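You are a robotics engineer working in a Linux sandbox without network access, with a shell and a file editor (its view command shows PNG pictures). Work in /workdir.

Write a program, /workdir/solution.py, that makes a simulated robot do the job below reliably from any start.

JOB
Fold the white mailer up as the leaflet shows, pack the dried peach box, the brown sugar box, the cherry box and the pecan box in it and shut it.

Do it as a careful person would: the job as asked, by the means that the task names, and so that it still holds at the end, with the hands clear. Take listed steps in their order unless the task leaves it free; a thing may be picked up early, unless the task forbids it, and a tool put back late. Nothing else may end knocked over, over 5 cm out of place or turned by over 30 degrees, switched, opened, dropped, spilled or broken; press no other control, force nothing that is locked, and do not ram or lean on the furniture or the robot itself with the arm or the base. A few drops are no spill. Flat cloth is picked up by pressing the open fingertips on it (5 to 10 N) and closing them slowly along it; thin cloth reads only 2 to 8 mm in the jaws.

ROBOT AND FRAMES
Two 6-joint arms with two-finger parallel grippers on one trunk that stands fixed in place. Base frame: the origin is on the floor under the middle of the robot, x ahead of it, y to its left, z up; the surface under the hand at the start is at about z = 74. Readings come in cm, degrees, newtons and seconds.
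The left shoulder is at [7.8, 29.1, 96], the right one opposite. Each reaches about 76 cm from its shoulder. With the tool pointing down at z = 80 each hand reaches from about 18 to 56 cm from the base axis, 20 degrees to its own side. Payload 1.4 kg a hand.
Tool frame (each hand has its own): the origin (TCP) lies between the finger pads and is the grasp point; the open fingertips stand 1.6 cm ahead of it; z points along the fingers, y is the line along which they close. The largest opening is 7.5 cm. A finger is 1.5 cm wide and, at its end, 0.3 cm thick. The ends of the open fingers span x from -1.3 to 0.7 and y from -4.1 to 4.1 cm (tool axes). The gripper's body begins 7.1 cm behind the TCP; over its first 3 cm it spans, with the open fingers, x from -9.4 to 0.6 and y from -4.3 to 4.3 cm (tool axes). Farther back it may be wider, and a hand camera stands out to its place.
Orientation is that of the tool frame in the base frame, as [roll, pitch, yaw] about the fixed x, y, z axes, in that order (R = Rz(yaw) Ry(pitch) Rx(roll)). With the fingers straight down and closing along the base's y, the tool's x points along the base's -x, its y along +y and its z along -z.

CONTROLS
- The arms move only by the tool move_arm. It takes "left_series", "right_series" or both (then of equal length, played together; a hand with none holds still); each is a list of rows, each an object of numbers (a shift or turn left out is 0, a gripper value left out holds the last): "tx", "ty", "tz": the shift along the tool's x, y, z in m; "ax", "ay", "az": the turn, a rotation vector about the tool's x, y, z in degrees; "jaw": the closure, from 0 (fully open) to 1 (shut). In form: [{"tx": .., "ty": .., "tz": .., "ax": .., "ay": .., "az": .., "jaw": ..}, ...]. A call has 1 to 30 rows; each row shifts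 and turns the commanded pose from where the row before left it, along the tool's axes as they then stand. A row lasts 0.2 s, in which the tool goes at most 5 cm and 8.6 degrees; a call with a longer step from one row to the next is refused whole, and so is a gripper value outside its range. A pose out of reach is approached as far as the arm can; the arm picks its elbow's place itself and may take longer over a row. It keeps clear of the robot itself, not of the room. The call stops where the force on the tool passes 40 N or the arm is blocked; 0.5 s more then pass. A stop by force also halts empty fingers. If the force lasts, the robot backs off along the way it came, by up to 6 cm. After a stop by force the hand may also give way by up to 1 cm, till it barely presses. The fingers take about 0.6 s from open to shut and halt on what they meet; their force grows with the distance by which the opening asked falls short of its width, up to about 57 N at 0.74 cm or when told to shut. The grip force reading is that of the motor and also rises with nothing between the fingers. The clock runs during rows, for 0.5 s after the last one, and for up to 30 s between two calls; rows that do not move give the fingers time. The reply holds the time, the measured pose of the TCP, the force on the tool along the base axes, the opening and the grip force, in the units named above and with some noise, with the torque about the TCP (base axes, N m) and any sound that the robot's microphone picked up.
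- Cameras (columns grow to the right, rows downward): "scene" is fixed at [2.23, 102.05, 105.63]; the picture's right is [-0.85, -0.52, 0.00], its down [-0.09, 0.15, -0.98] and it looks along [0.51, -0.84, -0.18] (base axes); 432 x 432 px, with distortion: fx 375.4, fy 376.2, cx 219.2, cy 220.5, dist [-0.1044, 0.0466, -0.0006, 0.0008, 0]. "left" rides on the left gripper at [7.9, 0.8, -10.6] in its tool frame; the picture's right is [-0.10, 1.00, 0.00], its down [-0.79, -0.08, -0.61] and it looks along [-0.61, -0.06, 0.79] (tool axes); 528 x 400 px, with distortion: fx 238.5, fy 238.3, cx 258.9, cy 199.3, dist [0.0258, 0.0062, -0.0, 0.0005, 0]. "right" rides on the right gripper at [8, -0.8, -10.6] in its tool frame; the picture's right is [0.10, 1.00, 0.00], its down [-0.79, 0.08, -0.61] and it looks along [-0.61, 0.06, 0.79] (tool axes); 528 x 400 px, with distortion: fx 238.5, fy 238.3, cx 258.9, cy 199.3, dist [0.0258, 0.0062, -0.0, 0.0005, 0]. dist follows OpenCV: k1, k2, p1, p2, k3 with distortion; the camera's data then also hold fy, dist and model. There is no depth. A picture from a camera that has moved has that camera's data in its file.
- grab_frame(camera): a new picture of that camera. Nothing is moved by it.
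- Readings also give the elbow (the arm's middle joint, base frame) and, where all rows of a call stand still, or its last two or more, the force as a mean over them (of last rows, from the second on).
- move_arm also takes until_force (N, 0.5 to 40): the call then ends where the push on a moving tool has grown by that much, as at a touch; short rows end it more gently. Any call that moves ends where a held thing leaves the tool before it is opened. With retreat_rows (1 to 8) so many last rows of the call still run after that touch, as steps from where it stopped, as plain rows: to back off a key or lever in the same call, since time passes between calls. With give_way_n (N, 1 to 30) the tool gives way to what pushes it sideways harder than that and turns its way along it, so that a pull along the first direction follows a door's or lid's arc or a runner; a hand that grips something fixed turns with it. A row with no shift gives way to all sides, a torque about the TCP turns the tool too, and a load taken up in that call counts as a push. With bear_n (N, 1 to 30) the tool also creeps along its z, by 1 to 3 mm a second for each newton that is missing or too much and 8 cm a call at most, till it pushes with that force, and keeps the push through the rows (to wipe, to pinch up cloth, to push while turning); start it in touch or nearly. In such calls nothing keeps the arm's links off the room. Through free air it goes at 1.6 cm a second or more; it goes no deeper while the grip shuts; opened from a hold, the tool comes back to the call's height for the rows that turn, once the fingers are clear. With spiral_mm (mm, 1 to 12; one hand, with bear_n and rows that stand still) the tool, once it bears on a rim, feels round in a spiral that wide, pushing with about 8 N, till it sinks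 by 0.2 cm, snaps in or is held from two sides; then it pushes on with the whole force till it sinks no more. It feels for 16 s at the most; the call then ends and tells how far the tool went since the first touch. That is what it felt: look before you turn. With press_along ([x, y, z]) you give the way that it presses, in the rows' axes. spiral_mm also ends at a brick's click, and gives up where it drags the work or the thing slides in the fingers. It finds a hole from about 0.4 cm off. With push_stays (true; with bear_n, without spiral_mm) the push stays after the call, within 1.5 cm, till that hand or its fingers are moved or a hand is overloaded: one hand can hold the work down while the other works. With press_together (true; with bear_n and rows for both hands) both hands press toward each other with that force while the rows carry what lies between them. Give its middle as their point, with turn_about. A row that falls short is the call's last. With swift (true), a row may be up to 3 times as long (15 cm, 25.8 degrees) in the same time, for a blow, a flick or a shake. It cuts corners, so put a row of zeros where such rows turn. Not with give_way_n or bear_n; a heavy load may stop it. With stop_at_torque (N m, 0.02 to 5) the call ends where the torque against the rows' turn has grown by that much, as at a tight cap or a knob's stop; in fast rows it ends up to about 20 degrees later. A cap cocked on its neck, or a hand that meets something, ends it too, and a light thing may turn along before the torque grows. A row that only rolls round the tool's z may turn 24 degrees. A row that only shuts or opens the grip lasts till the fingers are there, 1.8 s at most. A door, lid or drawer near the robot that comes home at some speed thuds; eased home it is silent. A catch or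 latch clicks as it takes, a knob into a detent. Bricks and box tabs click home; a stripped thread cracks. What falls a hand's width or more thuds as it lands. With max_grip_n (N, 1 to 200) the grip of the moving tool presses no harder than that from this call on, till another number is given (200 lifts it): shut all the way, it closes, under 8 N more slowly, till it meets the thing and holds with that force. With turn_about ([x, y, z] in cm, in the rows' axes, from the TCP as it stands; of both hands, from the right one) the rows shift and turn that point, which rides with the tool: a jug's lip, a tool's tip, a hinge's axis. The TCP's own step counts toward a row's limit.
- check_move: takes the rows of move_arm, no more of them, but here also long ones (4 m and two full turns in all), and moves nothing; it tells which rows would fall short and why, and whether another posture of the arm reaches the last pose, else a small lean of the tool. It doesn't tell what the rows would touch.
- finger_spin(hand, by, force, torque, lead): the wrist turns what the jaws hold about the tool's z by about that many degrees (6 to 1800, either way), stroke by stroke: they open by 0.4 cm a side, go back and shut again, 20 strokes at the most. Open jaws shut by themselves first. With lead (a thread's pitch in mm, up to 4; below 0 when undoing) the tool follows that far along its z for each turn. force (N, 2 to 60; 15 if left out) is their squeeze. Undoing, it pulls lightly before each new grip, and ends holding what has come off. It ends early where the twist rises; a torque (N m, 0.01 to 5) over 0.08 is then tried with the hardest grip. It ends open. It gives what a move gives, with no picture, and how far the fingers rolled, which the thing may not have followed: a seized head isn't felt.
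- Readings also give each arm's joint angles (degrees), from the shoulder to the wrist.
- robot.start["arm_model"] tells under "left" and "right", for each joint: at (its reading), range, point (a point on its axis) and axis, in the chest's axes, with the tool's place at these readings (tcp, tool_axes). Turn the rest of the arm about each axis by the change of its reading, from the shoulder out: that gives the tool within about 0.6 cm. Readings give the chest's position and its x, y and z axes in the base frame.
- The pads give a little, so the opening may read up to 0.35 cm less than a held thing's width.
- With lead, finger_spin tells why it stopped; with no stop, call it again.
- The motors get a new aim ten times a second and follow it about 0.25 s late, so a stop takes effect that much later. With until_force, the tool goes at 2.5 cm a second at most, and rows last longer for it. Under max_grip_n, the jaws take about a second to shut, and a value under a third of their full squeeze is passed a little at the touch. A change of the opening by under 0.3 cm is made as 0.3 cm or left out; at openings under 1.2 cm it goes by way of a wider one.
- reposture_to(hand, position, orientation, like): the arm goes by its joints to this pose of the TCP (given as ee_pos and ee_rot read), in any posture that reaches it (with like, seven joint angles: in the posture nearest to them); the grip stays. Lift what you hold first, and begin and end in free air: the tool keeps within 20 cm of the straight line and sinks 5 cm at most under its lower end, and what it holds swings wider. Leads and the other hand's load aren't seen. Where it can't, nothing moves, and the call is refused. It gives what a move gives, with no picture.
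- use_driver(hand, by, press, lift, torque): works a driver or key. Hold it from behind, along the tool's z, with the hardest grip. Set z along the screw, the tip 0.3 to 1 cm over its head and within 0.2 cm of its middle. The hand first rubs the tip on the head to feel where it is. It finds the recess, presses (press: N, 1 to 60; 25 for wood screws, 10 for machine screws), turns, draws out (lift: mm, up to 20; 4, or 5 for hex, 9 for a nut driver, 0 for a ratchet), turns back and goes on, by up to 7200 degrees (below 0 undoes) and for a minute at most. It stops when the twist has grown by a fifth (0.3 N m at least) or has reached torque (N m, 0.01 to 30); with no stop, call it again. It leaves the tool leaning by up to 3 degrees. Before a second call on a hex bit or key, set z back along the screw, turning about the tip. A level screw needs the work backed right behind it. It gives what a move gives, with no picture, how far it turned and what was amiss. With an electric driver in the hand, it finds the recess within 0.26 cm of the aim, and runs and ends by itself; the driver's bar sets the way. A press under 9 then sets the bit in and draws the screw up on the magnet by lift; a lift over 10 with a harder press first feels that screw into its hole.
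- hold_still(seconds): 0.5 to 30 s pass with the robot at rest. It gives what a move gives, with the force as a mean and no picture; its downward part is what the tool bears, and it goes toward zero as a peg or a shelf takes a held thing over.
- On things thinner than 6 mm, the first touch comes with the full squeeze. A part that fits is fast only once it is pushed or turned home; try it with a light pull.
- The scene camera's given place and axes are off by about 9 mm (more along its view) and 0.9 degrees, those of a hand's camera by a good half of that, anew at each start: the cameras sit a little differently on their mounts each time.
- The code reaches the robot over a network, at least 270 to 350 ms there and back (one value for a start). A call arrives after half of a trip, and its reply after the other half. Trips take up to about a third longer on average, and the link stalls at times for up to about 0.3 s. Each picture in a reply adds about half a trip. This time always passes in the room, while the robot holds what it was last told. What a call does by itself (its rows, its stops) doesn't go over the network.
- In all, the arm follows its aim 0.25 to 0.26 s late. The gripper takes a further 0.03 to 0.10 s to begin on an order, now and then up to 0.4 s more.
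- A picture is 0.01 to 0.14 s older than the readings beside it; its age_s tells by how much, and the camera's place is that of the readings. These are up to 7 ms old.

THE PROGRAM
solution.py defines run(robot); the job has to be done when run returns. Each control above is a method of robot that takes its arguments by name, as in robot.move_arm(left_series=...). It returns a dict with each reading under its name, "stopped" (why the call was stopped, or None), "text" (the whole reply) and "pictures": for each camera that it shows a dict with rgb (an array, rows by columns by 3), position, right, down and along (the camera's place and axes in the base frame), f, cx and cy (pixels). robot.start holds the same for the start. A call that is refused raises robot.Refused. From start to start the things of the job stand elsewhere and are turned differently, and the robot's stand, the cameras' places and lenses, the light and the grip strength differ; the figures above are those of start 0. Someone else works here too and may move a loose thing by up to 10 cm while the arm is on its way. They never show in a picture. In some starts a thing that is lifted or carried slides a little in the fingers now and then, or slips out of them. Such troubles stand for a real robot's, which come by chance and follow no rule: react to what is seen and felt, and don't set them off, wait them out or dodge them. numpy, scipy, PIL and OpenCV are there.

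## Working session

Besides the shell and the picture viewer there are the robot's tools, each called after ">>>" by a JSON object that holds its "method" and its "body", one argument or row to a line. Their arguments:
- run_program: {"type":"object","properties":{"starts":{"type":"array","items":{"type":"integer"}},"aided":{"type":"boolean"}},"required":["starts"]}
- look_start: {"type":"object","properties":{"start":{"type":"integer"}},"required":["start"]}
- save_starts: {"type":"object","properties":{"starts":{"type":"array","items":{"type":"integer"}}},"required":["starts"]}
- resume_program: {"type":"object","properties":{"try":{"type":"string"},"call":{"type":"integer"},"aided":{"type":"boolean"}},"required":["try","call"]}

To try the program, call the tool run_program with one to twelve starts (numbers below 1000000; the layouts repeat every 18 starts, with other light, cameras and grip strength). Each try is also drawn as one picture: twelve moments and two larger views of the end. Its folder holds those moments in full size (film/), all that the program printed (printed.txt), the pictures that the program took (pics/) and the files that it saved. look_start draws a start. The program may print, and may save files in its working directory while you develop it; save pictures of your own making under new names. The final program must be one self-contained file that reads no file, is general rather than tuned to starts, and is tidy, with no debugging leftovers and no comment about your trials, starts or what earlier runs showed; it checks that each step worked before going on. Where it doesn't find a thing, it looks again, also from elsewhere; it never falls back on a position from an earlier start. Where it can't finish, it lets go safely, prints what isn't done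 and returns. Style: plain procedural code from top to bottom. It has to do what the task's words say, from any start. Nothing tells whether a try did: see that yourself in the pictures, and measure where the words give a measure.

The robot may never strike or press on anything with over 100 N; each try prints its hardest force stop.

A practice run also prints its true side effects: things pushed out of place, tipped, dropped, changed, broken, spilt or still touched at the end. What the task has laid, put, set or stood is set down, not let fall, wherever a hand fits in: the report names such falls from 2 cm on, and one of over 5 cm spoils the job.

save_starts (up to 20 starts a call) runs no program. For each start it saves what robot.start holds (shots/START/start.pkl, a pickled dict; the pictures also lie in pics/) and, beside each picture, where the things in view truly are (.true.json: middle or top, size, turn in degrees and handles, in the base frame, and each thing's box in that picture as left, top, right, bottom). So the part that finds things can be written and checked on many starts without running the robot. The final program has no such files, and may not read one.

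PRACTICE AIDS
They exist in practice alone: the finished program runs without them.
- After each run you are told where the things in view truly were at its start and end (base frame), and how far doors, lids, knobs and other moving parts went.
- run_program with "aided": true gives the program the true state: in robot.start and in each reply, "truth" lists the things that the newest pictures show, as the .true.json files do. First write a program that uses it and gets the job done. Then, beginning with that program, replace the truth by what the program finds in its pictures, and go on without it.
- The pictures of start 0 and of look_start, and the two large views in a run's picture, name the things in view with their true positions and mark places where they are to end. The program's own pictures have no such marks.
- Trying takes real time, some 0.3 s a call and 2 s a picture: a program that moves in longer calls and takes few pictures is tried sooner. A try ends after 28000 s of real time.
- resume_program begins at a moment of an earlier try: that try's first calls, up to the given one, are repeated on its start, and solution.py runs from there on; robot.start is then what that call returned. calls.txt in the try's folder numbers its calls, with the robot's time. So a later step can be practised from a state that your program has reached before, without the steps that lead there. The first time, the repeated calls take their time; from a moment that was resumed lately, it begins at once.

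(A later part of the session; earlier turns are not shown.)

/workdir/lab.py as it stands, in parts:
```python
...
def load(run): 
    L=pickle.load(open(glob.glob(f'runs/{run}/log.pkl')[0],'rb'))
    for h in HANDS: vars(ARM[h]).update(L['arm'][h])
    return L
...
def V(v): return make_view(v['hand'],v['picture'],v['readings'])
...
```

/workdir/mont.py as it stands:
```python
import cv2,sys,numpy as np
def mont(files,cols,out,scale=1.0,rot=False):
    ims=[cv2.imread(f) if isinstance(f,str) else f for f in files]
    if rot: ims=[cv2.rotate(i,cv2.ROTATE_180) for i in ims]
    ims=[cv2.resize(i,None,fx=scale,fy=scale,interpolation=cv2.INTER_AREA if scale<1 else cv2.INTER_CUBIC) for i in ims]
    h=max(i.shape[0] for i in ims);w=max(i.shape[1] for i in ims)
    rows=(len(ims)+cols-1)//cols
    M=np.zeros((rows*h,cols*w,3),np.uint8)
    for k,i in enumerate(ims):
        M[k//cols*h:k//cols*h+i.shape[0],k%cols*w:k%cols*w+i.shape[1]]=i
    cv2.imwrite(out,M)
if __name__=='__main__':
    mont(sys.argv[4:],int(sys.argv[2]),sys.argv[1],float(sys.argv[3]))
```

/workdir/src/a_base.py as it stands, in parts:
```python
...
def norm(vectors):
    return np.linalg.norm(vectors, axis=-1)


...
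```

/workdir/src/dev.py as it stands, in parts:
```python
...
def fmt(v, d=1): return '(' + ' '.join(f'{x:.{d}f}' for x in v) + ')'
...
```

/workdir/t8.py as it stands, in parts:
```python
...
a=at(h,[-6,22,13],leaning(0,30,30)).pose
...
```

>>> {"method": "run_program", "body": {
  "starts": [0,5,15,7,8,10],
  "aided": true
}}

```text
start 0: the program ran to its end; ended at 1032 s after 423 calls; force stops 0; side effects: none; picture: runs/085_start0/film.png
truly, at the start (base frame, cm): white mailer middle [32.7, 3.9, 74.1], turned -121.0 degrees; dried peach box middle [41.7, 36.2, 75.2], turned 7.0 degrees; white mailer inside top [33.0, 3.7, 74.3], turned -121.0 degrees; brown sugar box middle [65.2, -26.3, 75.2], turned 140.0 degrees; cherry box middle [58.5, 17.9, 75.0], turned 167.0 degrees; pecan box middle [48.6, -32.9, 75.0], turned 155.0 degrees; white mailer right back ear middle [34.7, -11.6, 74.1], turned to 0.0 degrees (shut 90.0, open 0.0); white mailer right outer wall middle [25.7, -7.7, 74.1], turned to -0.0 degrees (shut 90.0, open 0.0); white mailer right wall top middle [23.7, -11.1, 74.1], turned to 0.0 degrees (shut 90.0, open 0.0); white mailer right inner wall middle [21.7, -14.5, 74.1], turned to 0.0 degrees (shut 90.0, open 0.0); white mailer right lid wing middle [43.5, -15.9, 74.1], turned to 0.0 degrees (shut 90.0, open 0.0); white mailer left front ear middle [30.7, 19.4, 74.1], turned to -0.0 degrees (shut 90.0, open 0.0); white mailer back wall middle [41.1, -1.2, 74.1], turned to -0.0 degrees (shut 90.0, open 0.0); white mailer front wall middle [24.3, 8.9, 74.1], turned to 0.0 degrees (shut 90.0, open 0.0); white mailer right front ear middle [18.1, -1.7, 74.1], turned to -0.0 degrees (shut 90.0, open 0.0); white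 mailer left outer wall middle [39.6, 15.4, 74.1], turned to 0.0 degrees (shut 90.0, open 0.0)
truly, at the end (base frame, cm): white mailer right wall top middle [39.7, -10.5, 81.5], turned to 80.5 degrees (shut 90.0, open 0.0); white mailer left wall top middle [42.3, 8.3, 81.5], turned to 82.5 degrees (shut 90.0, open 0.0); white mailer right lid wing middle [40.0, -9.8, 78.5], turned to 89.2 degrees (shut 90.0, open 0.0); white mailer left lid wing middle [42.3, 7.5, 78.5], turned to 89.2 degrees (shut 90.0, open 0.0); white mailer right outer wall middle [39.6, -10.9, 77.8], turned to 89.7 degrees (shut 90.0, open 0.0); white mailer right inner wall middle [39.7, -10.2, 78.0], turned to 98.9 degrees (shut 90.0, open 0.0); white mailer left outer wall middle [42.3, 8.7, 77.8], turned to 89.7 degrees (shut 90.0, open 0.0); white mailer left inner wall middle [42.2, 8.0, 77.9], turned to 96.9 degrees (shut 90.0, open 0.0); white mailer lid middle [41.0, -1.1, 81.2], turned to 91.5 degrees (shut 90.0, open 0.0); white mailer front wall middle [34.9, -0.3, 77.8], turned to 89.6 degrees (shut 90.0, open 0.0); white mailer back wall middle [47.0, -1.9, 77.8], turned to 90.7 degrees (shut 90.0, open 0.0); mailer leaflet middle [70.5, 44.9, 87.3], turned -90.0 degrees
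truly, parts that move: white mailer right back ear turns from 90 (shut) to 0 (open) degrees: 0 at the start, -78.9 to 154.7 on the way, 89.6 at the end; white mailer right outer wall turns from 90 (shut) to 0 (open) degrees: -0 at the start, -0.3 to 90.4 on the way, 89.7 at the end; white mailer right wall top turns from 90 (shut) to 0 (open) degrees: 0 at the start, 0 to 80.5 on the way, 80.5 at the end; white mailer right inner wall turns from 90 (shut) to 0 (open) degrees: 0 at the start, 0 to 110.5 on the way, 98.9 at the end; white mailer right lid wing turns from 90 (shut) to 0 (open) degrees: 0 at the start, -0.1 to 94.9 on the way, 89.2 at the end; white mailer left front ear turns from 90 (shut) to 0 (open) degrees: -0 at the start, -77.2 to 162 on the way, 89.6 at the end; white mailer back wall turns from 90 (shut) to 0 (open) degrees: -0 at the start, -0 to 162 on the way, 90.7 at the end; white mailer front wall turns from 90 (shut) to 0 (open) degrees: 0 at the start, 0 to 161.1 on the way, 89.6 at the end
The mailer is folded, packed and shut.

start 5: the program ran to its end; ended at 1099 s after 454 calls; force stops 1, the hardest at 40 N; side effects: none; picture: runs/085_start5/film.png
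truly, at the start (base frame, cm): white mailer middle [39.6, -4.9, 74.1], turned -103.0 degrees; dried peach box middle [57.0, 34.0, 75.2], turned 83.0 degrees; white mailer inside top [40.0, -5.0, 74.3], turned -103.0 degrees; brown sugar box middle [52.3, -26.9, 75.2], turned 175.0 degrees; cherry box middle [50.6, 23.7, 75.0], turned 6.0 degrees; pecan box middle [33.8, -37.4, 75.0], turned -101.0 degrees; white mailer right front ear middle [27.5, -14.7, 74.1], turned to -0.0 degrees (shut 90.0, open 0.0); white mailer right outer wall middle [36.6, -18.1, 74.1], turned to -0.0 degrees (shut 90.0, open 0.0); white mailer right wall top middle [35.7, -21.9, 74.1], turned to 0.0 degrees (shut 90.0, open 0.0); white mailer front wall middle [30.1, -2.7, 74.1], turned to 0.0 degrees (shut 90.0, open 0.0); white mailer right inner wall middle [34.9, -25.8, 74.1], turned to 0.0 degrees (shut 90.0, open 0.0); white mailer right back ear middle [46.3, -19.0, 74.1], turned to 0.0 degrees (shut 90.0, open 0.0); white mailer back wall middle [49.2, -7.1, 74.1], turned to -0.0 degrees (shut 90.0, open 0.0); white mailer left front ear middle [32.9, 9.2, 74.1], turned to -0.0 degrees (shut 90.0, open 0.0); white mailer left outer wall middle [42.6, 8.3, 74.1], turned to 0.0 degrees (shut 90.0, open 0.0); white mailer right lid wing middle [56.0, -20.4, 74.1], turned to 0.0 degrees (shut 90.0, open 0.0)
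truly, at the end (base frame, cm): white mailer right wall top middle [40.5, -10.1, 81.5], turned to 80.2 degrees (shut 90.0, open 0.0); white mailer left wall top middle [42.0, 8.9, 81.5], turned to 82.6 degrees (shut 90.0, open 0.0); white mailer left lid wing middle [42.1, 8.1, 78.5], turned to 89.2 degrees (shut 90.0, open 0.0); white mailer right lid wing middle [40.7, -9.3, 78.5], turned to 89.2 degrees (shut 90.0, open 0.0); white mailer left outer wall middle [42.0, 9.2, 77.8], turned to 89.7 degrees (shut 90.0, open 0.0); white mailer right outer wall middle [40.5, -10.4, 77.8], turned to 89.7 degrees (shut 90.0, open 0.0); white mailer right inner wall middle [40.5, -9.7, 78.0], turned to 99.1 degrees (shut 90.0, open 0.0); white mailer left inner wall middle [42.0, 8.5, 77.9], turned to 96.8 degrees (shut 90.0, open 0.0); white mailer lid middle [41.3, -0.6, 81.2], turned to 91.5 degrees (shut 90.0, open 0.0); white mailer back wall middle [47.3, -1.1, 77.8], turned to 90.7 degrees (shut 90.0, open 0.0); white mailer front wall middle [35.1, -0.1, 77.8], turned to 89.6 degrees (shut 90.0, open 0.0); mailer leaflet middle [76.5, 31.9, 87.3], turned -89.0 degrees
truly, parts that move: white mailer right front ear turns from 90 (shut) to 0 (open) degrees: -0 at the start, -77.9 to 164.1 on the way, 89.6 at the end; white mailer right outer wall turns from 90 (shut) to 0 (open) degrees: -0 at the start, -1 to 90.3 on the way, 89.7 at the end; white mailer right wall top turns from 90 (shut) to 0 (open) degrees: 0 at the start, 0 to 99.8 on the way, 80.2 at the end; white mailer front wall turns from 90 (shut) to 0 (open) degrees: 0 at the start, 0 to 161.3 on the way, 89.6 at the end; white mailer right inner wall turns from 90 (shut) to 0 (open) degrees: 0 at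 the start, -0.5 to 112.5 on the way, 99.1 at the end; white mailer right back ear turns from 90 (shut) to 0 (open) degrees: 0 at the start, -78.9 to 157.4 on the way, 89.6 at the end; white mailer back wall turns from 90 (shut) to 0 (open) degrees: -0 at the start, -0 to 161.9 on the way, 90.7 at the end; white mailer left front ear turns from 90 (shut) to 0 (open) degrees: -0 at the start, -77.9 to 165 on the way, 89.6 at the end
While trying to crease the flap: stopped in row 6 (left hand): the force on the tool passed its limit at 40 N (the readings are from after the stop); the commanded pose is now the measured one
The mailer is folded, packed and shut.

start 15: the program ran to its end; ended at 1153 s after 482 calls; force stops 0; side effects: none; picture: runs/085_start15/film.png
truly, at the start (base frame, cm): white mailer middle [27.2, 4.2, 74.1], turned -75.0 degrees; dried peach box middle [43.4, 36.2, 75.2], turned 34.0 degrees; white mailer inside top [27.6, 4.3, 74.3], turned -75.0 degrees; brown sugar box middle [64.0, -14.3, 75.2], turned 101.0 degrees; cherry box middle [53.9, 28.2, 75.0], turned 144.0 degrees; pecan box middle [45.7, -24.2, 75.0], turned -177.0 degrees; white mailer left back ear middle [33.3, 18.6, 74.1], turned to 0.0 degrees (shut 90.0, open 0.0); white mailer left lid wing middle [42.9, 20.4, 74.1], turned to 0.0 degrees (shut 90.0, open 0.0); white mailer back wall middle [36.7, 6.8, 74.1], turned to -0.0 degrees (shut 90.0, open 0.0); white mailer left outer wall middle [23.6, 17.2, 74.1], turned to 0.0 degrees (shut 90.0, open 0.0); white mailer lid middle [46.0, 9.4, 74.1], turned to -0.0 degrees (shut 90.0, open 0.0); white mailer left wall top middle [22.6, 21.1, 74.1], turned to 0.0 degrees (shut 90.0, open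 0.0); white mailer left inner wall middle [21.5, 24.9, 74.1], turned to 0.0 degrees (shut 90.0, open 0.0); white mailer tuck flap middle [54.9, 11.8, 74.1], turned to -0.0 degrees (shut 90.0, open 0.0); white mailer right back ear middle [39.8, -5.0, 74.1], turned to 0.0 degrees (shut 90.0, open 0.0); white mailer right lid wing middle [49.0, -1.6, 74.1], turned to 0.0 degrees (shut 90.0, open 0.0)
truly, at the end (base frame, cm): white mailer right wall top middle [42.7, -9.8, 81.5], turned to 81.3 degrees (shut 90.0, open 0.0); white mailer left wall top middle [44.6, 9.1, 81.5], turned to 81.6 degrees (shut 90.0, open 0.0); white mailer right lid wing middle [42.9, -9.1, 78.5], turned to 89.2 degrees (shut 90.0, open 0.0); white mailer left lid wing middle [44.7, 8.3, 78.5], turned to 89.2 degrees (shut 90.0, open 0.0); white mailer right outer wall middle [42.6, -10.2, 77.8], turned to 89.7 degrees (shut 90.0, open 0.0); white mailer right inner wall middle [42.7, -9.4, 78.0], turned to 98.1 degrees (shut 90.0, open 0.0); white mailer left outer wall middle [44.6, 9.4, 77.8], turned to 89.7 degrees (shut 90.0, open 0.0); white mailer left inner wall middle [44.6, 8.7, 78.0], turned to 97.8 degrees (shut 90.0, open 0.0); white mailer lid middle [43.7, -0.4, 81.2], turned to 91.5 degrees (shut 90.0, open 0.0); white mailer back wall middle [49.7, -1.0, 77.8], turned to 90.7 degrees (shut 90.0, open 0.0); white mailer front wall middle [37.5, 0.3, 77.8], turned to 89.6 degrees (shut 90.0, open 0.0); mailer leaflet middle [70.5, 38.4, 87.3], turned -89.0 degrees
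truly, parts that move: white mailer left back ear turns from 90 (shut) to 0 (open) degrees: 0 at the start, -78.9 to 161.7 on the way, 89.6 at the end; white mailer left lid wing turns from 90 (shut) to 0 (open) degrees: 0 at the start, 0 to 89.7 on the way, 89.2 at the end; white mailer back wall turns from 90 (shut) to 0 (open) degrees: -0 at the start, -0 to 162 on the way, 90.7 at the end; white mailer left outer wall turns from 90 (shut) to 0 (open) degrees: 0 at the start, 0 to 90.5 on the way, 89.7 at the end; white mailer lid turns from 90 (shut) to 0 (open) degrees: -0 at the start, -91.7 to 91.5 on the way, 91.5 at the end; white mailer left wall top turns from 90 (shut) to 0 (open) degrees: 0 at the start, 0 to 96 on the way, 81.6 at the end; white mailer left inner wall turns from 90 (shut) to 0 (open) degrees: 0 at the start, -1.1 to 109.2 on the way, 97.8 at the end; white mailer tuck flap turns from 90 (shut) to 0 (open) degrees: -0 at the start, -1.3 to 117.8 on the way, 88.1 at the end
While trying to pack the brown sugar box: the brown sugar box is not in the hand
While trying to pack the brown sugar box: the brown sugar box is not where it was
The mailer is folded, packed and shut.

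start 7: the program ran to its end; ended at 1043 s after 446 calls; force stops 0; side effects: none; picture: runs/085_start7/film.png
truly, at the start (base frame, cm): white mailer middle [29.0, -5.1, 74.1], turned -77.0 degrees; dried peach box middle [38.4, 25.6, 75.2], turned -87.0 degrees; white mailer inside top [29.4, -5.0, 74.3], turned -77.0 degrees; brown sugar box middle [38.9, -36.4, 75.2], turned 67.0 degrees; cherry box middle [55.5, 19.8, 75.0], turned -116.0 degrees; pecan box middle [53.0, -33.4, 75.0], turned 111.0 degrees; white mailer left back ear middle [35.7, 9.0, 74.1], turned to 0.0 degrees (shut 90.0, open 0.0); white mailer left outer wall middle [26.0, 8.1, 74.1], turned to 0.0 degrees (shut 90.0, open 0.0); white mailer left wall top middle [25.1, 12.0, 74.1], turned to 0.0 degrees (shut 90.0, open 0.0); white mailer left inner wall middle [24.3, 15.8, 74.1], turned to 0.0 degrees (shut 90.0, open 0.0); white mailer back wall middle [38.6, -2.9, 74.1], turned to -0.0 degrees (shut 90.0, open 0.0); white mailer left lid wing middle [45.4, 10.4, 74.1], turned to 0.0 degrees (shut 90.0, open 0.0); white mailer left front ear middle [16.8, 4.7, 74.1], turned to -0.0 degrees (shut 90.0, open 0.0); white mailer lid middle [48.0, -0.8, 74.1], turned to -0.0 degrees (shut 90.0, open 0.0); white mailer right outer wall middle [32.0, -18.3, 74.1], turned to -0.0 degrees (shut 90.0, open 0.0); white mailer front wall middle [19.5, -7.3, 74.1], turned to 0.0 degrees (shut 90.0, open 0.0)
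truly, at the end (base frame, cm): white mailer left wall top middle [41.6, 8.5, 81.5], turned to 81.4 degrees (shut 90.0, open 0.0); white mailer right wall top middle [39.3, -10.4, 81.5], turned to 81.5 degrees (shut 90.0, open 0.0); white mailer left lid wing middle [41.7, 7.7, 78.5], turned to 89.2 degrees (shut 90.0, open 0.0); white mailer right lid wing middle [39.5, -9.6, 78.5], turned to 89.2 degrees (shut 90.0, open 0.0); white mailer left outer wall middle [41.7, 8.9, 77.8], turned to 89.7 degrees (shut 90.0, open 0.0); white mailer left inner wall middle [41.6, 8.2, 78.0], turned to 98.0 degrees (shut 90.0, open 0.0); white mailer right outer wall middle [39.2, -10.7, 77.8], turned to 89.7 degrees (shut 90.0, open 0.0); white mailer right inner wall middle [39.3, -10.0, 78.0], turned to 97.9 degrees (shut 90.0, open 0.0); white mailer lid middle [40.5, -0.9, 81.2], turned to 91.5 degrees (shut 90.0, open 0.0); white mailer back wall middle [46.5, -1.7, 77.8], turned to 90.7 degrees (shut 90.0, open 0.0); white mailer front wall middle [34.3, -0.1, 77.8], turned to 89.6 degrees (shut 90.0, open 0.0); mailer leaflet middle [70.4, 25.0, 87.3], turned -90.0 degrees
truly, parts that move: white mailer left back ear turns from 90 (shut) to 0 (open) degrees: 0 at the start, -78.9 to 163.2 on the way, 89.6 at the end; white mailer left outer wall turns from 90 (shut) to 0 (open) degrees: 0 at the start, 0 to 90.6 on the way, 89.7 at the end; white mailer left wall top turns from 90 (shut) to 0 (open) degrees: 0 at the start, 0 to 96.3 on the way, 81.4 at the end; white mailer left inner wall turns from 90 (shut) to 0 (open) degrees: 0 at the start, 0 to 109.8 on the way, 98 at the end; white mailer back wall turns from 90 (shut) to 0 (open) degrees: -0 at the start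, -0 to 162 on the way, 90.7 at the end; white mailer left lid wing turns from 90 (shut) to 0 (open) degrees: 0 at the start, 0 to 89.2 on the way, 89.2 at the end; white mailer left front ear turns from 90 (shut) to 0 (open) degrees: -0 at the start, -78.4 to 168.3 on the way, 89.6 at the end; white mailer lid turns from 90 (shut) to 0 (open) degrees: -0 at the start, -89.9 to 91.5 on the way, 91.5 at the end
The mailer is folded, packed and shut.

start 8: the program ran to its end; ended at 1105 s after 471 calls; force stops 0; side effects: none; picture: runs/085_start8/film.png
truly, at the start (base frame, cm): white mailer middle [32.7, 4.1, 74.1], turned -80.0 degrees; dried peach box middle [43.3, 41.8, 75.2], turned -15.0 degrees; white mailer inside top [33.1, 4.2, 74.3], turned -80.0 degrees; brown sugar box middle [66.2, -23.3, 75.2], turned -114.0 degrees; cherry box middle [50.4, 32.1, 75.0], turned 45.0 degrees; pecan box middle [53.8, -26.2, 75.0], turned 8.0 degrees; white mailer left wall top middle [29.6, 21.3, 74.1], turned to 0.0 degrees (shut 90.0, open 0.0); white mailer left inner wall middle [28.9, 25.2, 74.1], turned to 0.0 degrees (shut 90.0, open 0.0); white mailer left outer wall middle [30.3, 17.4, 74.1], turned to 0.0 degrees (shut 90.0, open 0.0); white mailer left back ear middle [40.1, 17.9, 74.1], turned to 0.0 degrees (shut 90.0, open 0.0); white mailer left front ear middle [21.0, 14.5, 74.1], turned to -0.0 degrees (shut 90.0, open 0.0); white mailer left lid wing middle [49.8, 18.8, 74.1], turned to 0.0 degrees (shut 90.0, open 0.0); white mailer back wall middle [42.3, 5.8, 74.1], turned to -0.0 degrees (shut 90.0, open 0.0); white mailer front wall middle [23.0, 2.4, 74.1], turned to 0.0 degrees (shut 90.0, open 0.0); white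 mailer lid middle [51.8, 7.5, 74.1], turned to -0.0 degrees (shut 90.0, open 0.0); white mailer right inner wall middle [36.4, -17.0, 74.1], turned to 0.0 degrees (shut 90.0, open 0.0)
truly, at the end (base frame, cm): white mailer left wall top middle [41.2, 8.8, 81.5], turned to 82.2 degrees (shut 90.0, open 0.0); white mailer right wall top middle [39.7, -10.2, 81.5], turned to 80.6 degrees (shut 90.0, open 0.0); white mailer left lid wing middle [41.3, 8.0, 78.5], turned to 89.2 degrees (shut 90.0, open 0.0); white mailer right lid wing middle [40.0, -9.5, 78.5], turned to 89.2 degrees (shut 90.0, open 0.0); white mailer left outer wall middle [41.2, 9.1, 77.8], turned to 89.7 degrees (shut 90.0, open 0.0); white mailer left inner wall middle [41.2, 8.4, 77.9], turned to 97.1 degrees (shut 90.0, open 0.0); white mailer right outer wall middle [39.7, -10.6, 77.8], turned to 89.7 degrees (shut 90.0, open 0.0); white mailer right inner wall middle [39.8, -9.8, 78.0], turned to 98.8 degrees (shut 90.0, open 0.0); white mailer lid middle [40.5, -0.7, 81.2], turned to 91.5 degrees (shut 90.0, open 0.0); white mailer back wall middle [46.6, -1.2, 77.8], turned to 90.7 degrees (shut 90.0, open 0.0); white mailer front wall middle [34.3, -0.3, 77.8], turned to 89.6 degrees (shut 90.0, open 0.0); mailer leaflet middle [73.9, 42.4, 87.3], turned -89.0 degrees
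truly, parts that move: white mailer left wall top turns from 90 (shut) to 0 (open) degrees: 0 at the start, 0 to 98.2 on the way, 82.2 at the end; white mailer left inner wall turns from 90 (shut) to 0 (open) degrees: 0 at the start, 0 to 109.2 on the way, 97.1 at the end; white mailer left outer wall turns from 90 (shut) to 0 (open) degrees: 0 at the start, 0 to 90.5 on the way, 89.7 at the end; white mailer left back ear turns from 90 (shut) to 0 (open) degrees: 0 at the start, -78.9 to 164.7 on the way, 89.6 at the end; white mailer left front ear turns from 90 (shut) to 0 (open) degrees: -0 at the start, -77.9 to 164.9 on the way, 89.6 at the end; white mailer left lid wing turns from 90 (shut) to 0 (open) degrees: 0 at the start, 0 to 89.2 on the way, 89.2 at the end; white mailer back wall turns from 90 (shut) to 0 (open) degrees: -0 at the start, -0 to 161.9 on the way, 90.7 at the end; white mailer front wall turns from 90 (shut) to 0 (open) degrees: 0 at the start, 0 to 161.3 on the way, 89.6 at the end
While trying to set the brown sugar box aside: the brown sugar box is not in the hand
The mailer is folded, packed and shut.

start 10: the program ran to its end; ended at 451 s after 186 calls; force stops 0; side effects: none; picture: runs/085_start10/film.png
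truly, at the start (base frame, cm): white mailer middle [31.8, 10.4, 74.1], turned -90.0 degrees; dried peach box middle [43.3, 41.5, 75.2], turned -77.0 degrees; white mailer inside top [32.2, 10.4, 74.3], turned -90.0 degrees; brown sugar box middle [41.1, -27.2, 75.2], turned 154.0 degrees; cherry box middle [52.4, 31.4, 75.0], turned 131.0 degrees; pecan box middle [45.3, -17.7, 75.0], turned -161.0 degrees; white mailer right inner wall middle [31.9, -11.0, 74.1], turned to 0.0 degrees (shut 90.0, open 0.0); white mailer right wall top middle [31.8, -7.1, 74.1], turned to 0.0 degrees (shut 90.0, open 0.0); white mailer left wall top middle [31.7, 27.9, 74.1], turned to 0.0 degrees (shut 90.0, open 0.0); white mailer left inner wall middle [31.7, 31.8, 74.1], turned to 0.0 degrees (shut 90.0, open 0.0); white mailer right outer wall middle [31.8, -3.1, 74.1], turned to -0.0 degrees (shut 90.0, open 0.0); white mailer left outer wall middle [31.7, 23.9, 74.1], turned to 0.0 degrees (shut 90.0, open 0.0); white mailer left back ear middle [41.4, 22.7, 74.1], turned to 0.0 degrees (shut 90.0, open 0.0); white mailer right back ear middle [41.5, -1.9, 74.1], turned to 0.0 degrees (shut 90.0, open 0.0); white mailer right front ear middle [22.2, -1.9, 74.1], turned to -0.0 degrees (shut 90.0, open 0.0); white mailer left front ear middle [22.1, 22.6, 74.1], turned to -0.0 degrees (shut 90.0, open 0.0)
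truly, at the end (base frame, cm): white mailer middle [40.0, -0.2, 74.1], turned -90.0 degrees; dried peach box middle [43.3, 41.5, 75.2], turned -77.0 degrees; white mailer inside top [40.4, -0.2, 74.3], turned -90.0 degrees; brown sugar box middle [43.7, -38.6, 75.2], turned -180.0 degrees; cherry box middle [31.4, 41.9, 75.0], turned -179.0 degrees; pecan box middle [32.6, -38.8, 75.0], turned -179.0 degrees; white mailer left lid wing middle [50.1, 11.1, 86.2], turned to 21.0 degrees (shut 90.0, open 0.0); white mailer right lid wing middle [50.9, -11.6, 85.5], turned to 0.1 degrees (shut 90.0, open 0.0); white mailer lid middle [50.8, -0.1, 85.5], turned to -45.7 degrees (shut 90.0, open 0.0); white mailer left front ear middle [32.2, 12.0, 77.3], turned to 0.0 degrees (shut 90.0, open 0.0); white mailer left back ear middle [48.2, 11.3, 77.6], turned to -45.2 degrees (shut 90.0, open 0.0); white mailer right front ear middle [32.3, -12.5, 77.3], turned to 0.5 degrees (shut 90.0, open 0.0); white mailer right back ear middle [48.3, -11.6, 77.6], turned to -45.2 degrees (shut 90.0, open 0.0); white mailer tuck flap middle [57.7, -0.1, 91.7], turned to 0.0 degrees (shut 90.0, open 0.0); white mailer left outer wall middle [39.9, 13.3, 74.2], turned to 0.0 degrees (shut 90.0, open 0.0); white mailer left wall top middle [39.9, 17.3, 74.2], turned to -0.0 degrees (shut 90.0, open 0.0)
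truly, parts that move: white mailer right inner wall turns from 90 (shut) to 0 (open) degrees: 0 at the start, 0 to 0.2 on the way, 0.2 at the end; white mailer right wall top turns from 90 (shut) to 0 (open) degrees: 0 at the start, 0 to 0.4 on the way, 0.4 at the end; white mailer left wall top turns from 90 (shut) to 0 (open) degrees: 0 at the start, 0 to 0 on the way, -0 at the end; white mailer left inner wall turns from 90 (shut) to 0 (open) degrees: 0 at the start, 0 to 0 on the way, -0 at the end; white mailer right outer wall turns from 90 (shut) to 0 (open) degrees: -0 at the start, -0 to 1.7 on the way, 0 at the end; white mailer left outer wall turns from 90 (shut) to 0 (open) degrees: 0 at the start, 0 to 1.3 on the way, 0 at the end; white mailer left back ear turns from 90 (shut) to 0 (open) degrees: 0 at the start, -78.9 to 1 on the way, -45.2 at the end; white mailer right back ear turns from 90 (shut) to 0 (open) degrees: 0 at the start, -78.9 to 0.4 on the way, -45.2 at the end
Stopped: failed to raise the front wall. Not done: fold the mailer, pack the boxes, shut the mailer.
```

```bash
cd /workdir; cp -r src old/src_085; cat runs/085_start0/o.txt | cut -c1-170; tail -22 runs/085_start10/o.txt
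```

```text
43 cal 100 0.4 tips 1.1 x 1.8 M(32.7 3.9 0.0 -30.7) 
93 == parked 
104 == drag_blank [look F+32] M(25.1 0.2 0.1 -1.1) 
109 load (19.8 15.1 -0.0) 
110 pried (19.9 13.0 4.8)(0.6 -4.4 -3.4) lW=48 
112 grip lW=41 l(20.6 11.8 2.9) e(0.2 0.7 0.7) F(0 -3 -1) w0.21 
123 floor F=28 B=43 L=8 lW=36 M(39.1 -0.8 0.0 -0.6) l(13.7 11.5 12.1) e(-0.2 0.2 -0.1) F(0 -0 1) w0.21 r(-2.7 -0.3 0.6) e(0.3 -0.3 0.3) F(2 1 -19) 
124 break B=135 L=-81 lW=23 l(3.6 11.9 12.1) e(-2.1 0.2 -1.4) F(-8 0 -2) w0.21 
125 over B=162 L=-89 lbe=-79 lW=20 rbe=-79 l(-0.5 12.1 9.5) e(-0.6 0.4 0.6) F(2 -6 -21) w0.23 
138 == raise_back_wall B=89 L=-46 lbe=-45 rbe=-45 
140 held r(1.9 4.3 0.7) e(-0.3 -0.2 0.4) F(-2 0 -18) 
141 135 F=135 l(-1.6 4.4 5.4) e(0.9 -0.3 0.8) F(2 1 -2) r(1.9 4.3 0.7) e(-0.3 -0.2 0.4) F(-2 0 -18) 
142 over F=161 lfe=-76 rfe=-76 l(-0.1 4.2 2.9) e(0.7 -0.6 1.0) F(5 -0 -14) 
152 == raise_front_wall [look rfe+133] F=91 lfe=-41 rfe=-41 
155 brace F=86 B=86 r(0.0 3.9 0.6) e(0.0 -0.1 0.1) F(-0 -1 -13) w7.43 
158 pinch L=-57 lbe=163 lW=34 l(5.8 6.2 3.0) e(0.1 0.9 -0.0) F(0 -4 -1) w1.45 
163 brace L=-54 lbe=93 lW=22 r(0.0 4.0 0.7) e(0.0 -0.0 0.2) F(0 -2 -17) w7.43 
166 pinch F=84 lfe=162 M(39.3 -1.2 0.0 -1.7) l(-5.6 5.8 3.0) e(0.1 0.3 0.1) F(-0 -2 -1) w1.63 
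175 == fold_ears F=86 B=85 L=-50 lfe=85 
179 load (-0.4 24.9 0.0) 
180 pried (-0.4 21.6 6.5)(0.3 -3.8 -2.9) lt=40 lI=15 
182 under lt=14 lI=0 l(0.3 24.0 0.4) e(-0.2 0.9 0.0) F(2 -4 -4) 
187 up lfe=90 lO=90 lt=78 lI=13 l(-0.7 8.4 5.5) e(-0.4 0.2 -0.3) F(0 -1 -2) w7.47 
193 roll163 lt=93 lI=69 l(-0.8 9.0 2.7) e(-0.4 -0.2 -0.6) F(0 -3 1) w3.86 
195 STOP stopped in row 6 (left hand): the held thing left the tool; the commanded pose is now the measured one lbe=90 lt=72 lI=108 
196 roll180 l(-0.7 9.9 2.9) e(-0.3 -0.2 -0.2) F(0 -1 0) w2.12 
198 click lt=80 lI=100 l(-0.5 9.7 2.8) e(-0.1 -0.1 -0.3) F(0 -0 -3) w1.54 heard: click, click
207 == roll_side_wall F=88 
209 clamp B=88 M(39.6 -1.2 0.1 -2.9) l(-1.1 9.4 4.2) e(0.0 -0.0 -0.0) F(0 1 -11) w0.85 
212 pinch B=89 rbe=150 M(39.8 -0.9 0.2 -1.7) r(5.7 6.3 2.2) e(-0.0 0.9 -0.8) F(0 -3 -0) w2.05 
219 pinch rfe=167 rbe=88 r(-5.5 5.6 2.8) e(0.2 0.1 -0.1) F(-1 1 1) w1.59 
229 == fold_ears F=89 L=-48 rfe=87 
231 clamp M(39.9 -0.6 0.1 -1.7) l(-0.8 9.4 4.3) e(0.2 -0.0 -0.0) F(-0 1 -10) w0.85 
233 load (-0.4 24.9 -0.0) 
234 pried (-0.3 21.5 6.4)(-0.1 3.0 0.5) rI=15 
236 under rI=0 r(0.2 23.6 0.3) e(-0.3 0.5 -0.1) F(1 -2 -0) 
241 up rfe=90 rO=90 rI=12 M(39.9 -0.3 0.0 -1.7) r(-0.9 8.2 5.1) e(-0.5 -0.0 -0.6) F(-1 1 1) w7.47 
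245 roll163 rI=68 r(-0.9 8.5 2.4) e(-0.5 -0.7 -0.9) F(0 -2 1) w3.96 
247 roll180 rI=110 M(40.0 0.0 0.0 -1.1) r(-0.7 9.3 2.7) e(-0.4 -0.7 -0.4) F(0 -0 -1) w2.14 
249 click rI=100 r(-0.6 9.1 2.5) e(-0.3 -0.7 -0.5) F(0 1 -2) w1.5 heard: click, click
259 == roll_side_wall lI=97 rt=80 
273 put (0.7 3.3)(40.8 3.4 75.5 0.0 0.0) 
280 == pack 
294 put (0.5 -3.2)(40.7 -3.4 75.5 180.0 0.0) 
301 == pack 
315 put (0.2 3.1)(40.3 3.2 77.7 179.0 0.0) 
322 == pack [look lbe+18] 
336 put (0.2 -3.2)(40.2 -3.3 77.7 180.0 0.0) 
343 == pack [look lbe+19] 
345 walls l(-0.9 9.4 5.3) e(0.0 -0.0 -0.2) F(-0 0 1) w0.92 r(-1.3 9.5 5.1) e(-0.4 0.1 -0.4) F(-0 0 4) w0.92 
355 == shift_mailer [look lbe+16] M(30.3 -0.3 0.0 0.0) 
357 grip L=-51 lW=38 rW=39 M(30.5 0.4 0.2 0.6) l(10.4 12.1 13.9) e(0.7 0.2 0.1) F(-2 -2 -4) w0.21 r(9.5 12.2 14.1) e(-0.2 0.3 0.3) F(-1 -1 -3) w0.21 
359 wings L=-6 lW=87 rW=95 M(37.4 -0.7 0.4 4.0) l(1.8 8.7 15.3) e(-0.1 0.1 0.0) F(1 -0 1) w0.21 r(1.2 8.7 14.7) e(-0.7 0.1 -0.5) F(2 -0 1) w0.21 
361 wings L=16 M(43.5 -0.5 0.3 1.7) l(-1.2 8.8 10.9) e(0.2 0.2 0.3) F(-1 -0 2) w0.21 r(-1.7 8.6 10.0) e(-0.3 0.1 -0.6) F(2 0 1) w0.21 
365 on B=91 L=36 rW=88 M(43.3 -0.2 0.0 1.1) r(-3.5 2.8 17.2) e(-0.6 -0.2 0.5) F(0 -0 -3) w4.99 
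369 down L=79 T=-8 M(40.6 -1.0 0.0 -7.5) r(-8.0 3.3 9.5) e(0.6 0.2 -0.6) F(-2 1 1) w7.5 
377 == fold_wings [look lbe+16 lW+19] L=54 T=-1 
379 hold L=88 l(3.1 2.0 8.1) e(-0.4 1.0 0.3) F(1 -2 -15) 
381 bent F=91 L=86 T=56 r(-10.3 1.9 2.8) e(-0.7 1.8 -0.7) F(10 -7 -16) 
391 == crease_flap [look lbe+18 lW+34 rW+25] L=70 T=24 
394 (64, 55, 2) L=67 T=42 M(40.9 -1.1 0.0 -7.5) r(-11.3 -1.2 7.3) e(-0.6 0.3 -0.6) F(5 -3 -6) 
395 (58, 80, 2) L=65 T=59 r(-10.5 -1.2 6.1) e(-1.6 0.3 -1.2) F(4 0 -0) 
396 (54, 100, 2) L=57 T=88 r(-7.9 -1.3 6.1) e(-1.1 0.2 -0.8) F(3 0 -0) 
397 (52, 112, 2) L=54 T=102 r(-6.5 -1.3 6.0) e(-1.0 0.2 -0.8) F(2 1 1) 
399 (50, 50, 0) L=50 T=57 r(-9.9 -2.1 12.5) e(-0.1 -0.5 0.0) F(0 1 -0) 
400 ready r(-5.3 -0.4 16.9) e(-0.5 0.1 -0.6) F(4 -3 -4) w5.96 
401 (50, 65, 0, 6) T=67 r(-5.0 -0.7 15.0) e(-0.5 -0.2 -0.3) F(3 -2 -3) w5.96 
402 (50, 90, 1, 6) L=53 T=84 r(-4.4 -0.7 13.2) e(-0.9 -0.2 -0.6) F(6 -3 -5) w5.96 
403 (50, 115, 3, 6) T=109 r(-2.8 -0.6 12.1) e(-0.8 -0.2 -0.9) F(7 -2 -4) w5.98 
404 (58, 115, 3, 4.5) L=56 T=118 r(-2.7 -0.5 11.1) e(0.2 -0.0 0.0) F(5 -2 -4) w4.46 
405 (68, 107, 2, 4.5) L=64 T=117 r(-3.1 -0.7 9.9) e(0.6 -0.2 0.8) F(7 -5 -8) w4.46 
414 == tuck_flap [look lbe+18 lW+42 rW+24] T=106 
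415 press F=90 L=92 T=88 r(-5.4 2.0 7.4) e(-0.8 0.9 -0.3) F(1 -1 -9) 
423 == press_lid [look T+11 lbe+16 lW+32 rW+23] 
423 DONE 
END real 1347 cpu 55
105 == drag_blank [look F+35] M(26.0 0.1 0.1 0.6) 
110 load (20.0 15.2 0.2) 
111 pried (20.2 13.0 4.9)(0.2 -4.2 -2.3) lW=47 
113 grip lW=40 l(20.3 11.3 2.4) e(-0.2 0.2 0.2) F(0 -0 0) w0.22 
124 floor F=30 B=43 L=8 lW=35 M(39.9 -0.2 0.0 0.0) l(13.8 11.3 11.8) e(-0.2 -0.1 -0.4) F(-1 1 2) w0.2 r(-3.1 -0.4 0.3) e(-0.2 -0.4 0.0) F(2 2 -17) 
125 break B=134 L=-80 lW=22 l(3.6 11.5 11.8) e(-2.0 -0.2 -1.8) F(-9 3 -2) w0.22 
126 over B=162 L=-89 lbe=-78 lW=19 rbe=-78 l(-0.5 11.7 9.4) e(-0.6 0.0 0.5) F(1 -2 -20) w0.22 
139 == raise_back_wall B=89 L=-46 lbe=-45 rbe=-45 
141 held r(1.6 4.4 0.4) e(-0.5 -0.1 0.1) F(-2 1 -18) 
142 135 F=62 l(-1.0 4.9 4.5) e(1.4 0.1 -0.0) F(0 1 1) r(1.7 4.4 0.4) e(-0.5 -0.1 0.1) F(-2 1 -17) 
143 over l(1.0 6.9 0.7) e(1.7 2.0 -1.0) F(1 -0 -5) 
153 == raise_front_wall 
155 held r(1.7 4.4 0.4) e(-0.5 -0.1 0.1) F(-2 1 -18) 
156 135 l(-0.7 5.1 4.5) e(1.7 0.3 0.1) F(-0 1 1) r(1.6 4.4 0.4) e(-0.5 -0.1 0.1) F(-2 1 -17) 
157 over l(1.2 6.8 0.7) e(1.9 2.0 -1.1) F(1 -0 -5) 
167 == raise_front_wall 
169 held r(1.7 4.4 0.4) e(-0.5 -0.1 0.1) F(-2 1 -17) 
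170 135 l(-0.8 5.2 4.5) e(1.6 0.4 0.1) F(-0 1 1) r(1.7 4.4 0.4) e(-0.5 -0.1 0.1) F(-2 1 -17) 
171 over l(1.1 7.0 0.7) e(1.8 2.1 -1.0) F(1 -1 -6) 
181 == raise_front_wall 
181 UNFINISHED failed to raise the front wall 
END real 530 cpu 32
```

View /workdir/runs/085_start0/film.png

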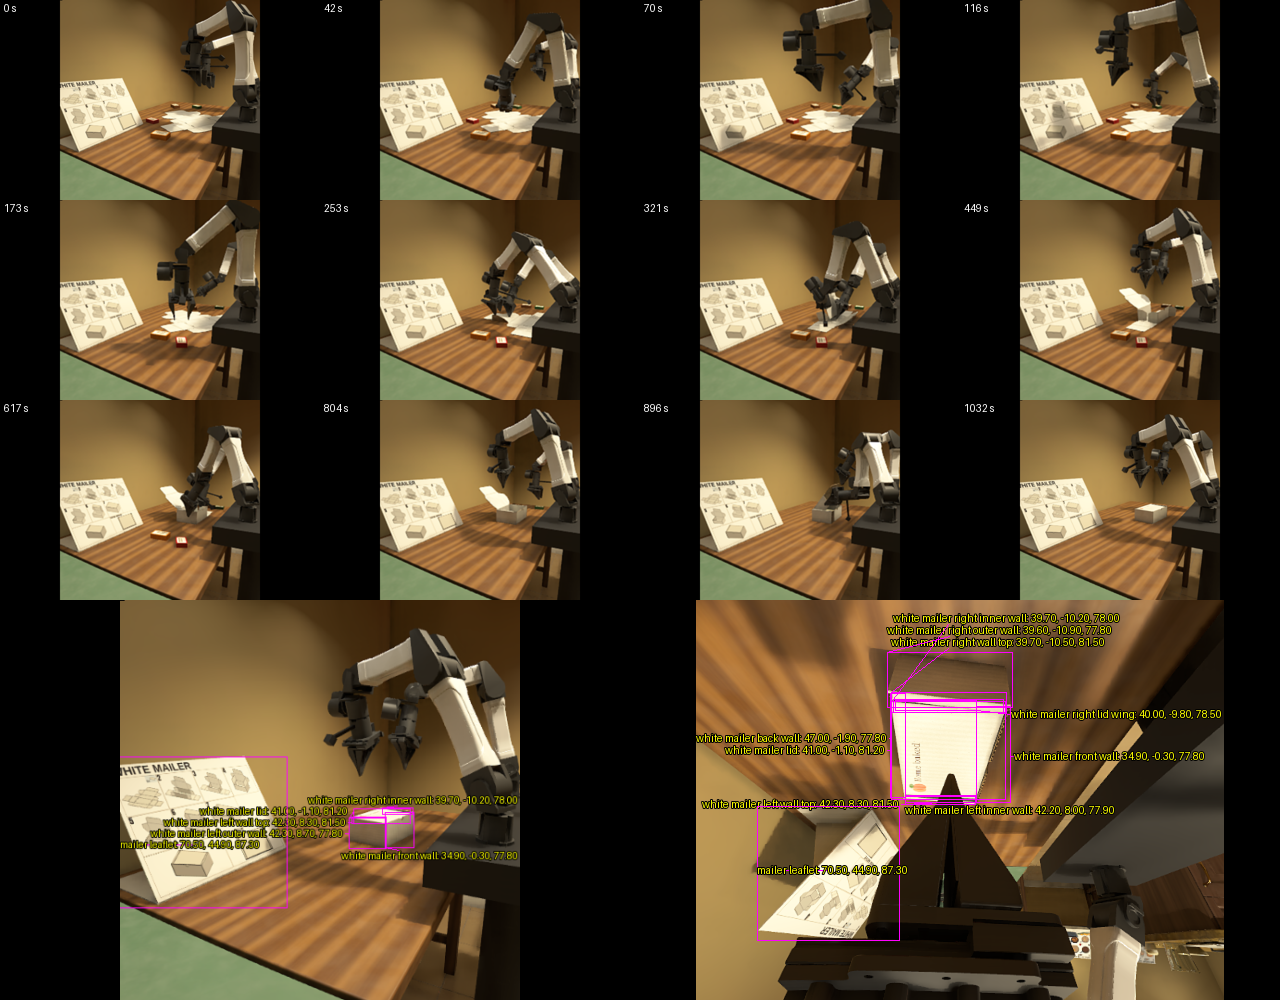

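```bash
cd /workdir; cat > g.sh <<'E'
# usage: g.sh RUNPREFIX regex
for d in /workdir/runs/$1*; do grep -E "$2" $d/o.txt | sed "s/^/$(echo $d | sed 's/.*start//'): /" | cut -c1-${3:-170}; done
E
sh g.sh 085 'look|TROUBLE|see |STOP.*(force|reach|block)' | grep -v '^0:'; sh g.sh 085 ' 135 '; sh g.sh 085 ' hold | bent '
```

```text
10: 105 == drag_blank [look F+35] M(26.0 0.1 0.1 0.6) 
15: 107 == drag_blank [look F+63] M(26.2 0.3 0.1 0.6) 
15: 291 TROUBLE the brown sugar box is not in the hand pack:1445>carry:876>require:781 
15: 311 see brown  0.00 
15: 313 see brown  0.00 
15: 315 see brown  0.00 
15: 315 TROUBLE the brown sugar box is not where it was pack:1441>pick_up:863>look_at_box:831 
15: 450 == crease_flap [look rW+24] L=70 T=25 
15: 473 == tuck_flap [look lW+38 rW+22] L=68 T=105 
15: 482 == press_lid [look lW+39 rW+37] 
5: 81 see dried  0.00 
5: 302 == pack [look lbe+13] 
5: 323 == pack [look lbe+21] 
5: 344 == pack [look lbe+20] 
5: 356 == shift_mailer [look lbe+20] M(32.0 -0.1 0.0 -0.6) 
5: 378 == fold_wings [look lbe+19 lW+19 rW+11] L=50 T=-1 M(41.8 -0.5 0.0 -11.0) 
5: 380 STOP stopped in row 6 (left hand): the force on the tool passed its limit at 40 N (the readings are from after the stop); the commanded pose is now the measured on
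5: 380 TROUBLE stopped in row 6 (left hand): the force on the tool passed its crease_flap:1546>go:330>move:326 
5: 394 == achieve [look lbe+17 lW+14 rW+11] 
5: 408 == crease_flap [look lbe+20 lW+41 rW+20] B=91 L=66 T=2 M(40.9 -0.5 0.0 -4.0) 
5: 422 == crease_flap [look lbe+20 lW+42 rW+22] L=70 T=25 
5: 445 == tuck_flap [look lbe+20 lW+45 rW+20] T=106 
5: 454 == press_lid [look lbe+16 lW+36 rW+36] 
7: 81 see pecan  0.71(0.5 -0.3 0.0) 
7: 94 see cherry 0.00 
7: 107 == drag_blank [look F+48] M(25.1 -0.3 0.1 1.1) 
7: 267 see dried  0.00 
7: 269 see dried  0.00 
7: 310 == pack [look rbe+22] 
7: 331 == pack [look rbe+20] 
7: 334 see pecan  0.78(0.7 -0.1 2.0) 
7: 352 == pack [look rbe+19] 
7: 364 == shift_mailer [look rbe+19] M(30.1 -0.2 0.0 -0.6) 
7: 386 == fold_wings [look rbe+17 rW+12] L=54 T=-1 
7: 400 == crease_flap [look lW+15 rbe+19 rW+36] B=91 L=67 T=1 M(40.1 -0.8 0.0 -6.3) 
7: 414 == crease_flap [look lW+28 rbe+19 rW+41] L=71 T=25 
7: 437 == tuck_flap [look lW+22 rbe+18 rW+46] L=64 T=106 
7: 446 == press_lid [look lW+18 rbe+15 rW+39] 
8: 97 TROUBLE the brown sugar box is not in the hand park:910>carry:876>require:781 
8: 110 see brown  0.00 
8: 136 == drag_blank [look F-9] M(26.0 0.1 0.1 0.6) 
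8: 411 == fold_wings [look lW+15 rW+11] L=55 
8: 425 == crease_flap [look lW+27 rW+29] B=91 L=67 T=2 M(40.3 -0.6 0.0 -4.0) 
8: 439 == crease_flap [look lW+35 rW+35] L=71 T=25 
8: 462 == tuck_flap [look lW+36 rW+28] T=105 
8: 471 == press_lid [look lW+38 rW+37] 
0: 141 135 F=135 l(-1.6 4.4 5.4) e(0.9 -0.3 0.8) F(2 1 -2) r(1.9 4.3 0.7) e(-0.3 -0.2 0.4) F(-2 0 -18) 
10: 142 135 F=62 l(-1.0 4.9 4.5) e(1.4 0.1 -0.0) F(0 1 1) r(1.7 4.4 0.4) e(-0.5 -0.1 0.1) F(-2 1 -17) 
10: 156 135 l(-0.7 5.1 4.5) e(1.7 0.3 0.1) F(-0 1 1) r(1.6 4.4 0.4) e(-0.5 -0.1 0.1) F(-2 1 -17) 
10: 170 135 l(-0.8 5.2 4.5) e(1.6 0.4 0.1) F(-0 1 1) r(1.7 4.4 0.4) e(-0.5 -0.1 0.1) F(-2 1 -17) 
15: 144 135 F=136 l(-1.5 4.7 5.2) e(1.0 -0.1 0.6) F(2 -1 -4) r(2.1 4.3 0.6) e(-0.1 -0.2 0.3) F(-2 1 -17) 
5: 141 135 F=137 lfe=-3 rfe=-3 l(-1.4 4.1 5.5) e(1.2 -0.7 0.9) F(2 1 -2) r(1.9 4.5 0.4) e(-0.3 0.0 0.1) F(-2 -0 -18) 
7: 144 135 F=136 l(-1.5 4.4 5.4) e(1.0 -0.3 0.8) F(2 -1 -5) r(1.5 4.5 0.3) e(-0.7 0.0 0.0) F(-2 1 -17) 
8: 173 135 F=136 l(-1.7 4.5 5.3) e(0.9 -0.3 0.6) F(3 -1 -5) r(2.2 4.7 0.5) e(-0.0 0.2 0.2) F(-2 -1 -19) 
0: 379 hold L=88 l(3.1 2.0 8.1) e(-0.4 1.0 0.3) F(1 -2 -15) 
0: 381 bent F=91 L=86 T=56 r(-10.3 1.9 2.8) e(-0.7 1.8 -0.7) F(10 -7 -16) 
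15: 438 hold L=88 l(2.5 2.1 8.0) e(-0.9 1.0 0.2) F(1 -2 -14) 
15: 440 bent F=91 L=86 T=55 r(-10.2 1.9 2.9) e(-0.6 1.8 -0.5) F(9 -6 -12) 
5: 396 hold B=91 L=55 M(41.1 -0.4 0.0 -9.7) l(6.1 2.0 7.9) e(2.4 1.0 0.1) F(-2 -1 -11) 
5: 398 bent B=89 L=84 T=9 M(42.0 -0.8 0.1 -4.0) r(-11.4 4.5 0.7) e(-1.7 4.2 -2.7) F(7 -5 -6) 
5: 410 hold L=88 l(2.7 2.4 8.0) e(-0.8 1.4 0.2) F(1 -3 -16) 
5: 412 bent F=91 L=86 T=55 r(-10.3 2.1 2.8) e(-0.7 2.0 -0.7) F(9 -6 -11) 
7: 388 hold l(6.0 2.2 7.8) e(2.4 1.1 0.0) F(-2 -2 -12) 
7: 390 bent B=88 L=89 T=8 M(41.1 -1.1 0.8 -7.5) r(-11.0 3.2 1.4) e(-1.4 3.1 -2.1) F(6 -3 -5) 
7: 402 hold L=88 l(2.7 2.2 7.9) e(-0.8 1.1 0.2) F(1 -2 -15) 
7: 404 bent F=91 L=86 T=56 r(-10.1 2.0 3.1) e(-0.5 1.9 -0.4) F(8 -6 -12) 
8: 413 hold L=56 l(6.1 1.9 7.8) e(2.5 0.8 0.0) F(-3 -1 -10) 
8: 415 bent B=89 L=83 T=9 M(42.0 -0.7 0.1 -4.0) r(-11.5 3.7 1.0) e(-1.9 3.5 -2.4) F(7 -4 -6) 
8: 427 hold L=88 l(2.7 2.3 7.9) e(-0.8 1.2 0.1) F(1 -3 -15) 
8: 429 bent F=91 L=86 T=55 r(-10.2 1.8 3.0) e(-0.7 1.8 -0.5) F(9 -7 -14) 
```

```bash
cd /workdir; export OMP_NUM_THREADS=1; sed -n '/^28[0-9]/,/^35[0-9]/p' runs/085_start15/o.txt | cut -c1-150; cat > q.py <<'E'
from lab import *
ims=[]
for run,cs,name in (('085_start15',(311,),'brown sugar box'),('085_start7',(94,267,269),None),('085_start5',(81,),None),('085_start8',(110,),None)):
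    L=load(run)
    for v in L['views']:
        if v['call'] in cs:
            ims.append(np.asarray(v['picture']['rgb'])[...,::-1].copy())
            e=[e for e in L['log'] if e[0]==v['call']][0]
            print(run,v['call'],{n[:5]:(fmt(p),fmt(v['truth'][n])) for n,p in e[5]['PLACES'].items() if norm(p[:2]-V(v).hands[v['hand']][0][0][:2])<9})
    if name:
        last=None
        for e in L['log']:
            if 284<e[0]<345:
                s=fmt(e[5]['PLACES'][name])+fmt(e[3].get(name,[]))
                if s!=last and name in e[3]: print(e[0],e[1],s,e[2].get('right_width')); last=s
mont(ims,3,'v/a.png',1,True)
E
python3 q.py
```

```text
283 == pack 
290 STOP stopped in row 5 (right hand): the held thing left the tool; the commanded pose is now the measured one 
291 TROUBLE the brown sugar box is not in the hand pack:1445>carry:876>require:781 
305 == <lambda> 
311 see brown  0.00 
313 see brown  0.00 
315 see brown  0.00 
315 TROUBLE the brown sugar box is not where it was pack:1441>pick_up:863>look_at_box:831 
327 == <lambda> 
353 put (0.8 -3.5)(41.5 -3.7 75.5 0.0 0.0) 
085_start15 311 {'cherr': ('(31.6 39.2 0.0)', '(31.9 39.1 75.0 -179.0 0.0)'), 'brown': ('(31.9 39.5 0.0)', '(41.5 -31.9 75.2 3.0 0.0)')}
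285 move_arm (42.6 -39.2 0.0)(42.8 -39.0 75.2 0.0 0.0) 7.5
287 move_arm (42.5 -39.1 0.0)(42.8 -39.3 75.2 0.0 0.0) 5.14
288 move_arm (42.5 -39.1 0.0)(42.8 -39.3 76.5 0.0 0.0) 5.1
289 move_arm (42.5 -39.1 0.0)(43.0 -39.3 78.3 0.0 1.0) 5.1
290 move_arm (42.5 -39.1 0.0)(41.5 -31.9 75.2 3.0 0.0) 2.14
308 grab_frame (31.9 39.5 0.0)(41.5 -31.9 75.2 3.0 0.0) None
340 move_arm (41.4 -32.2 4.0)(41.5 -31.9 75.2 3.0 0.0) 7.49
343 move_arm (41.2 -32.0 0.0)(41.5 -32.1 75.2 3.0 0.0) 5.17
344 move_arm (41.2 -32.0 0.0)(42.1 -32.2 77.0 3.0 1.0) 5.17
085_start7 94 {'cherr': ('(31.0 39.0 -60.0)', '(30.0 38.7 75.0 119.0 0.0)')}
085_start7 267 {'dried': ('(42.8 39.0 0.0)', '(42.4 38.8 75.2 0.0 0.0)')}
085_start7 269 {'dried': ('(42.8 39.0 0.0)', '(42.4 38.8 75.2 0.0 0.0)')}
085_start5 81 {'dried': ('(55.5 34.2 84.0)', '(57.0 34.0 75.2 83.0 0.0)')}
085_start8 110 {'brown': ('(53.4 -25.5 60.0)', '(60.0 -25.6 75.2 -116.0 0.0)')}
```

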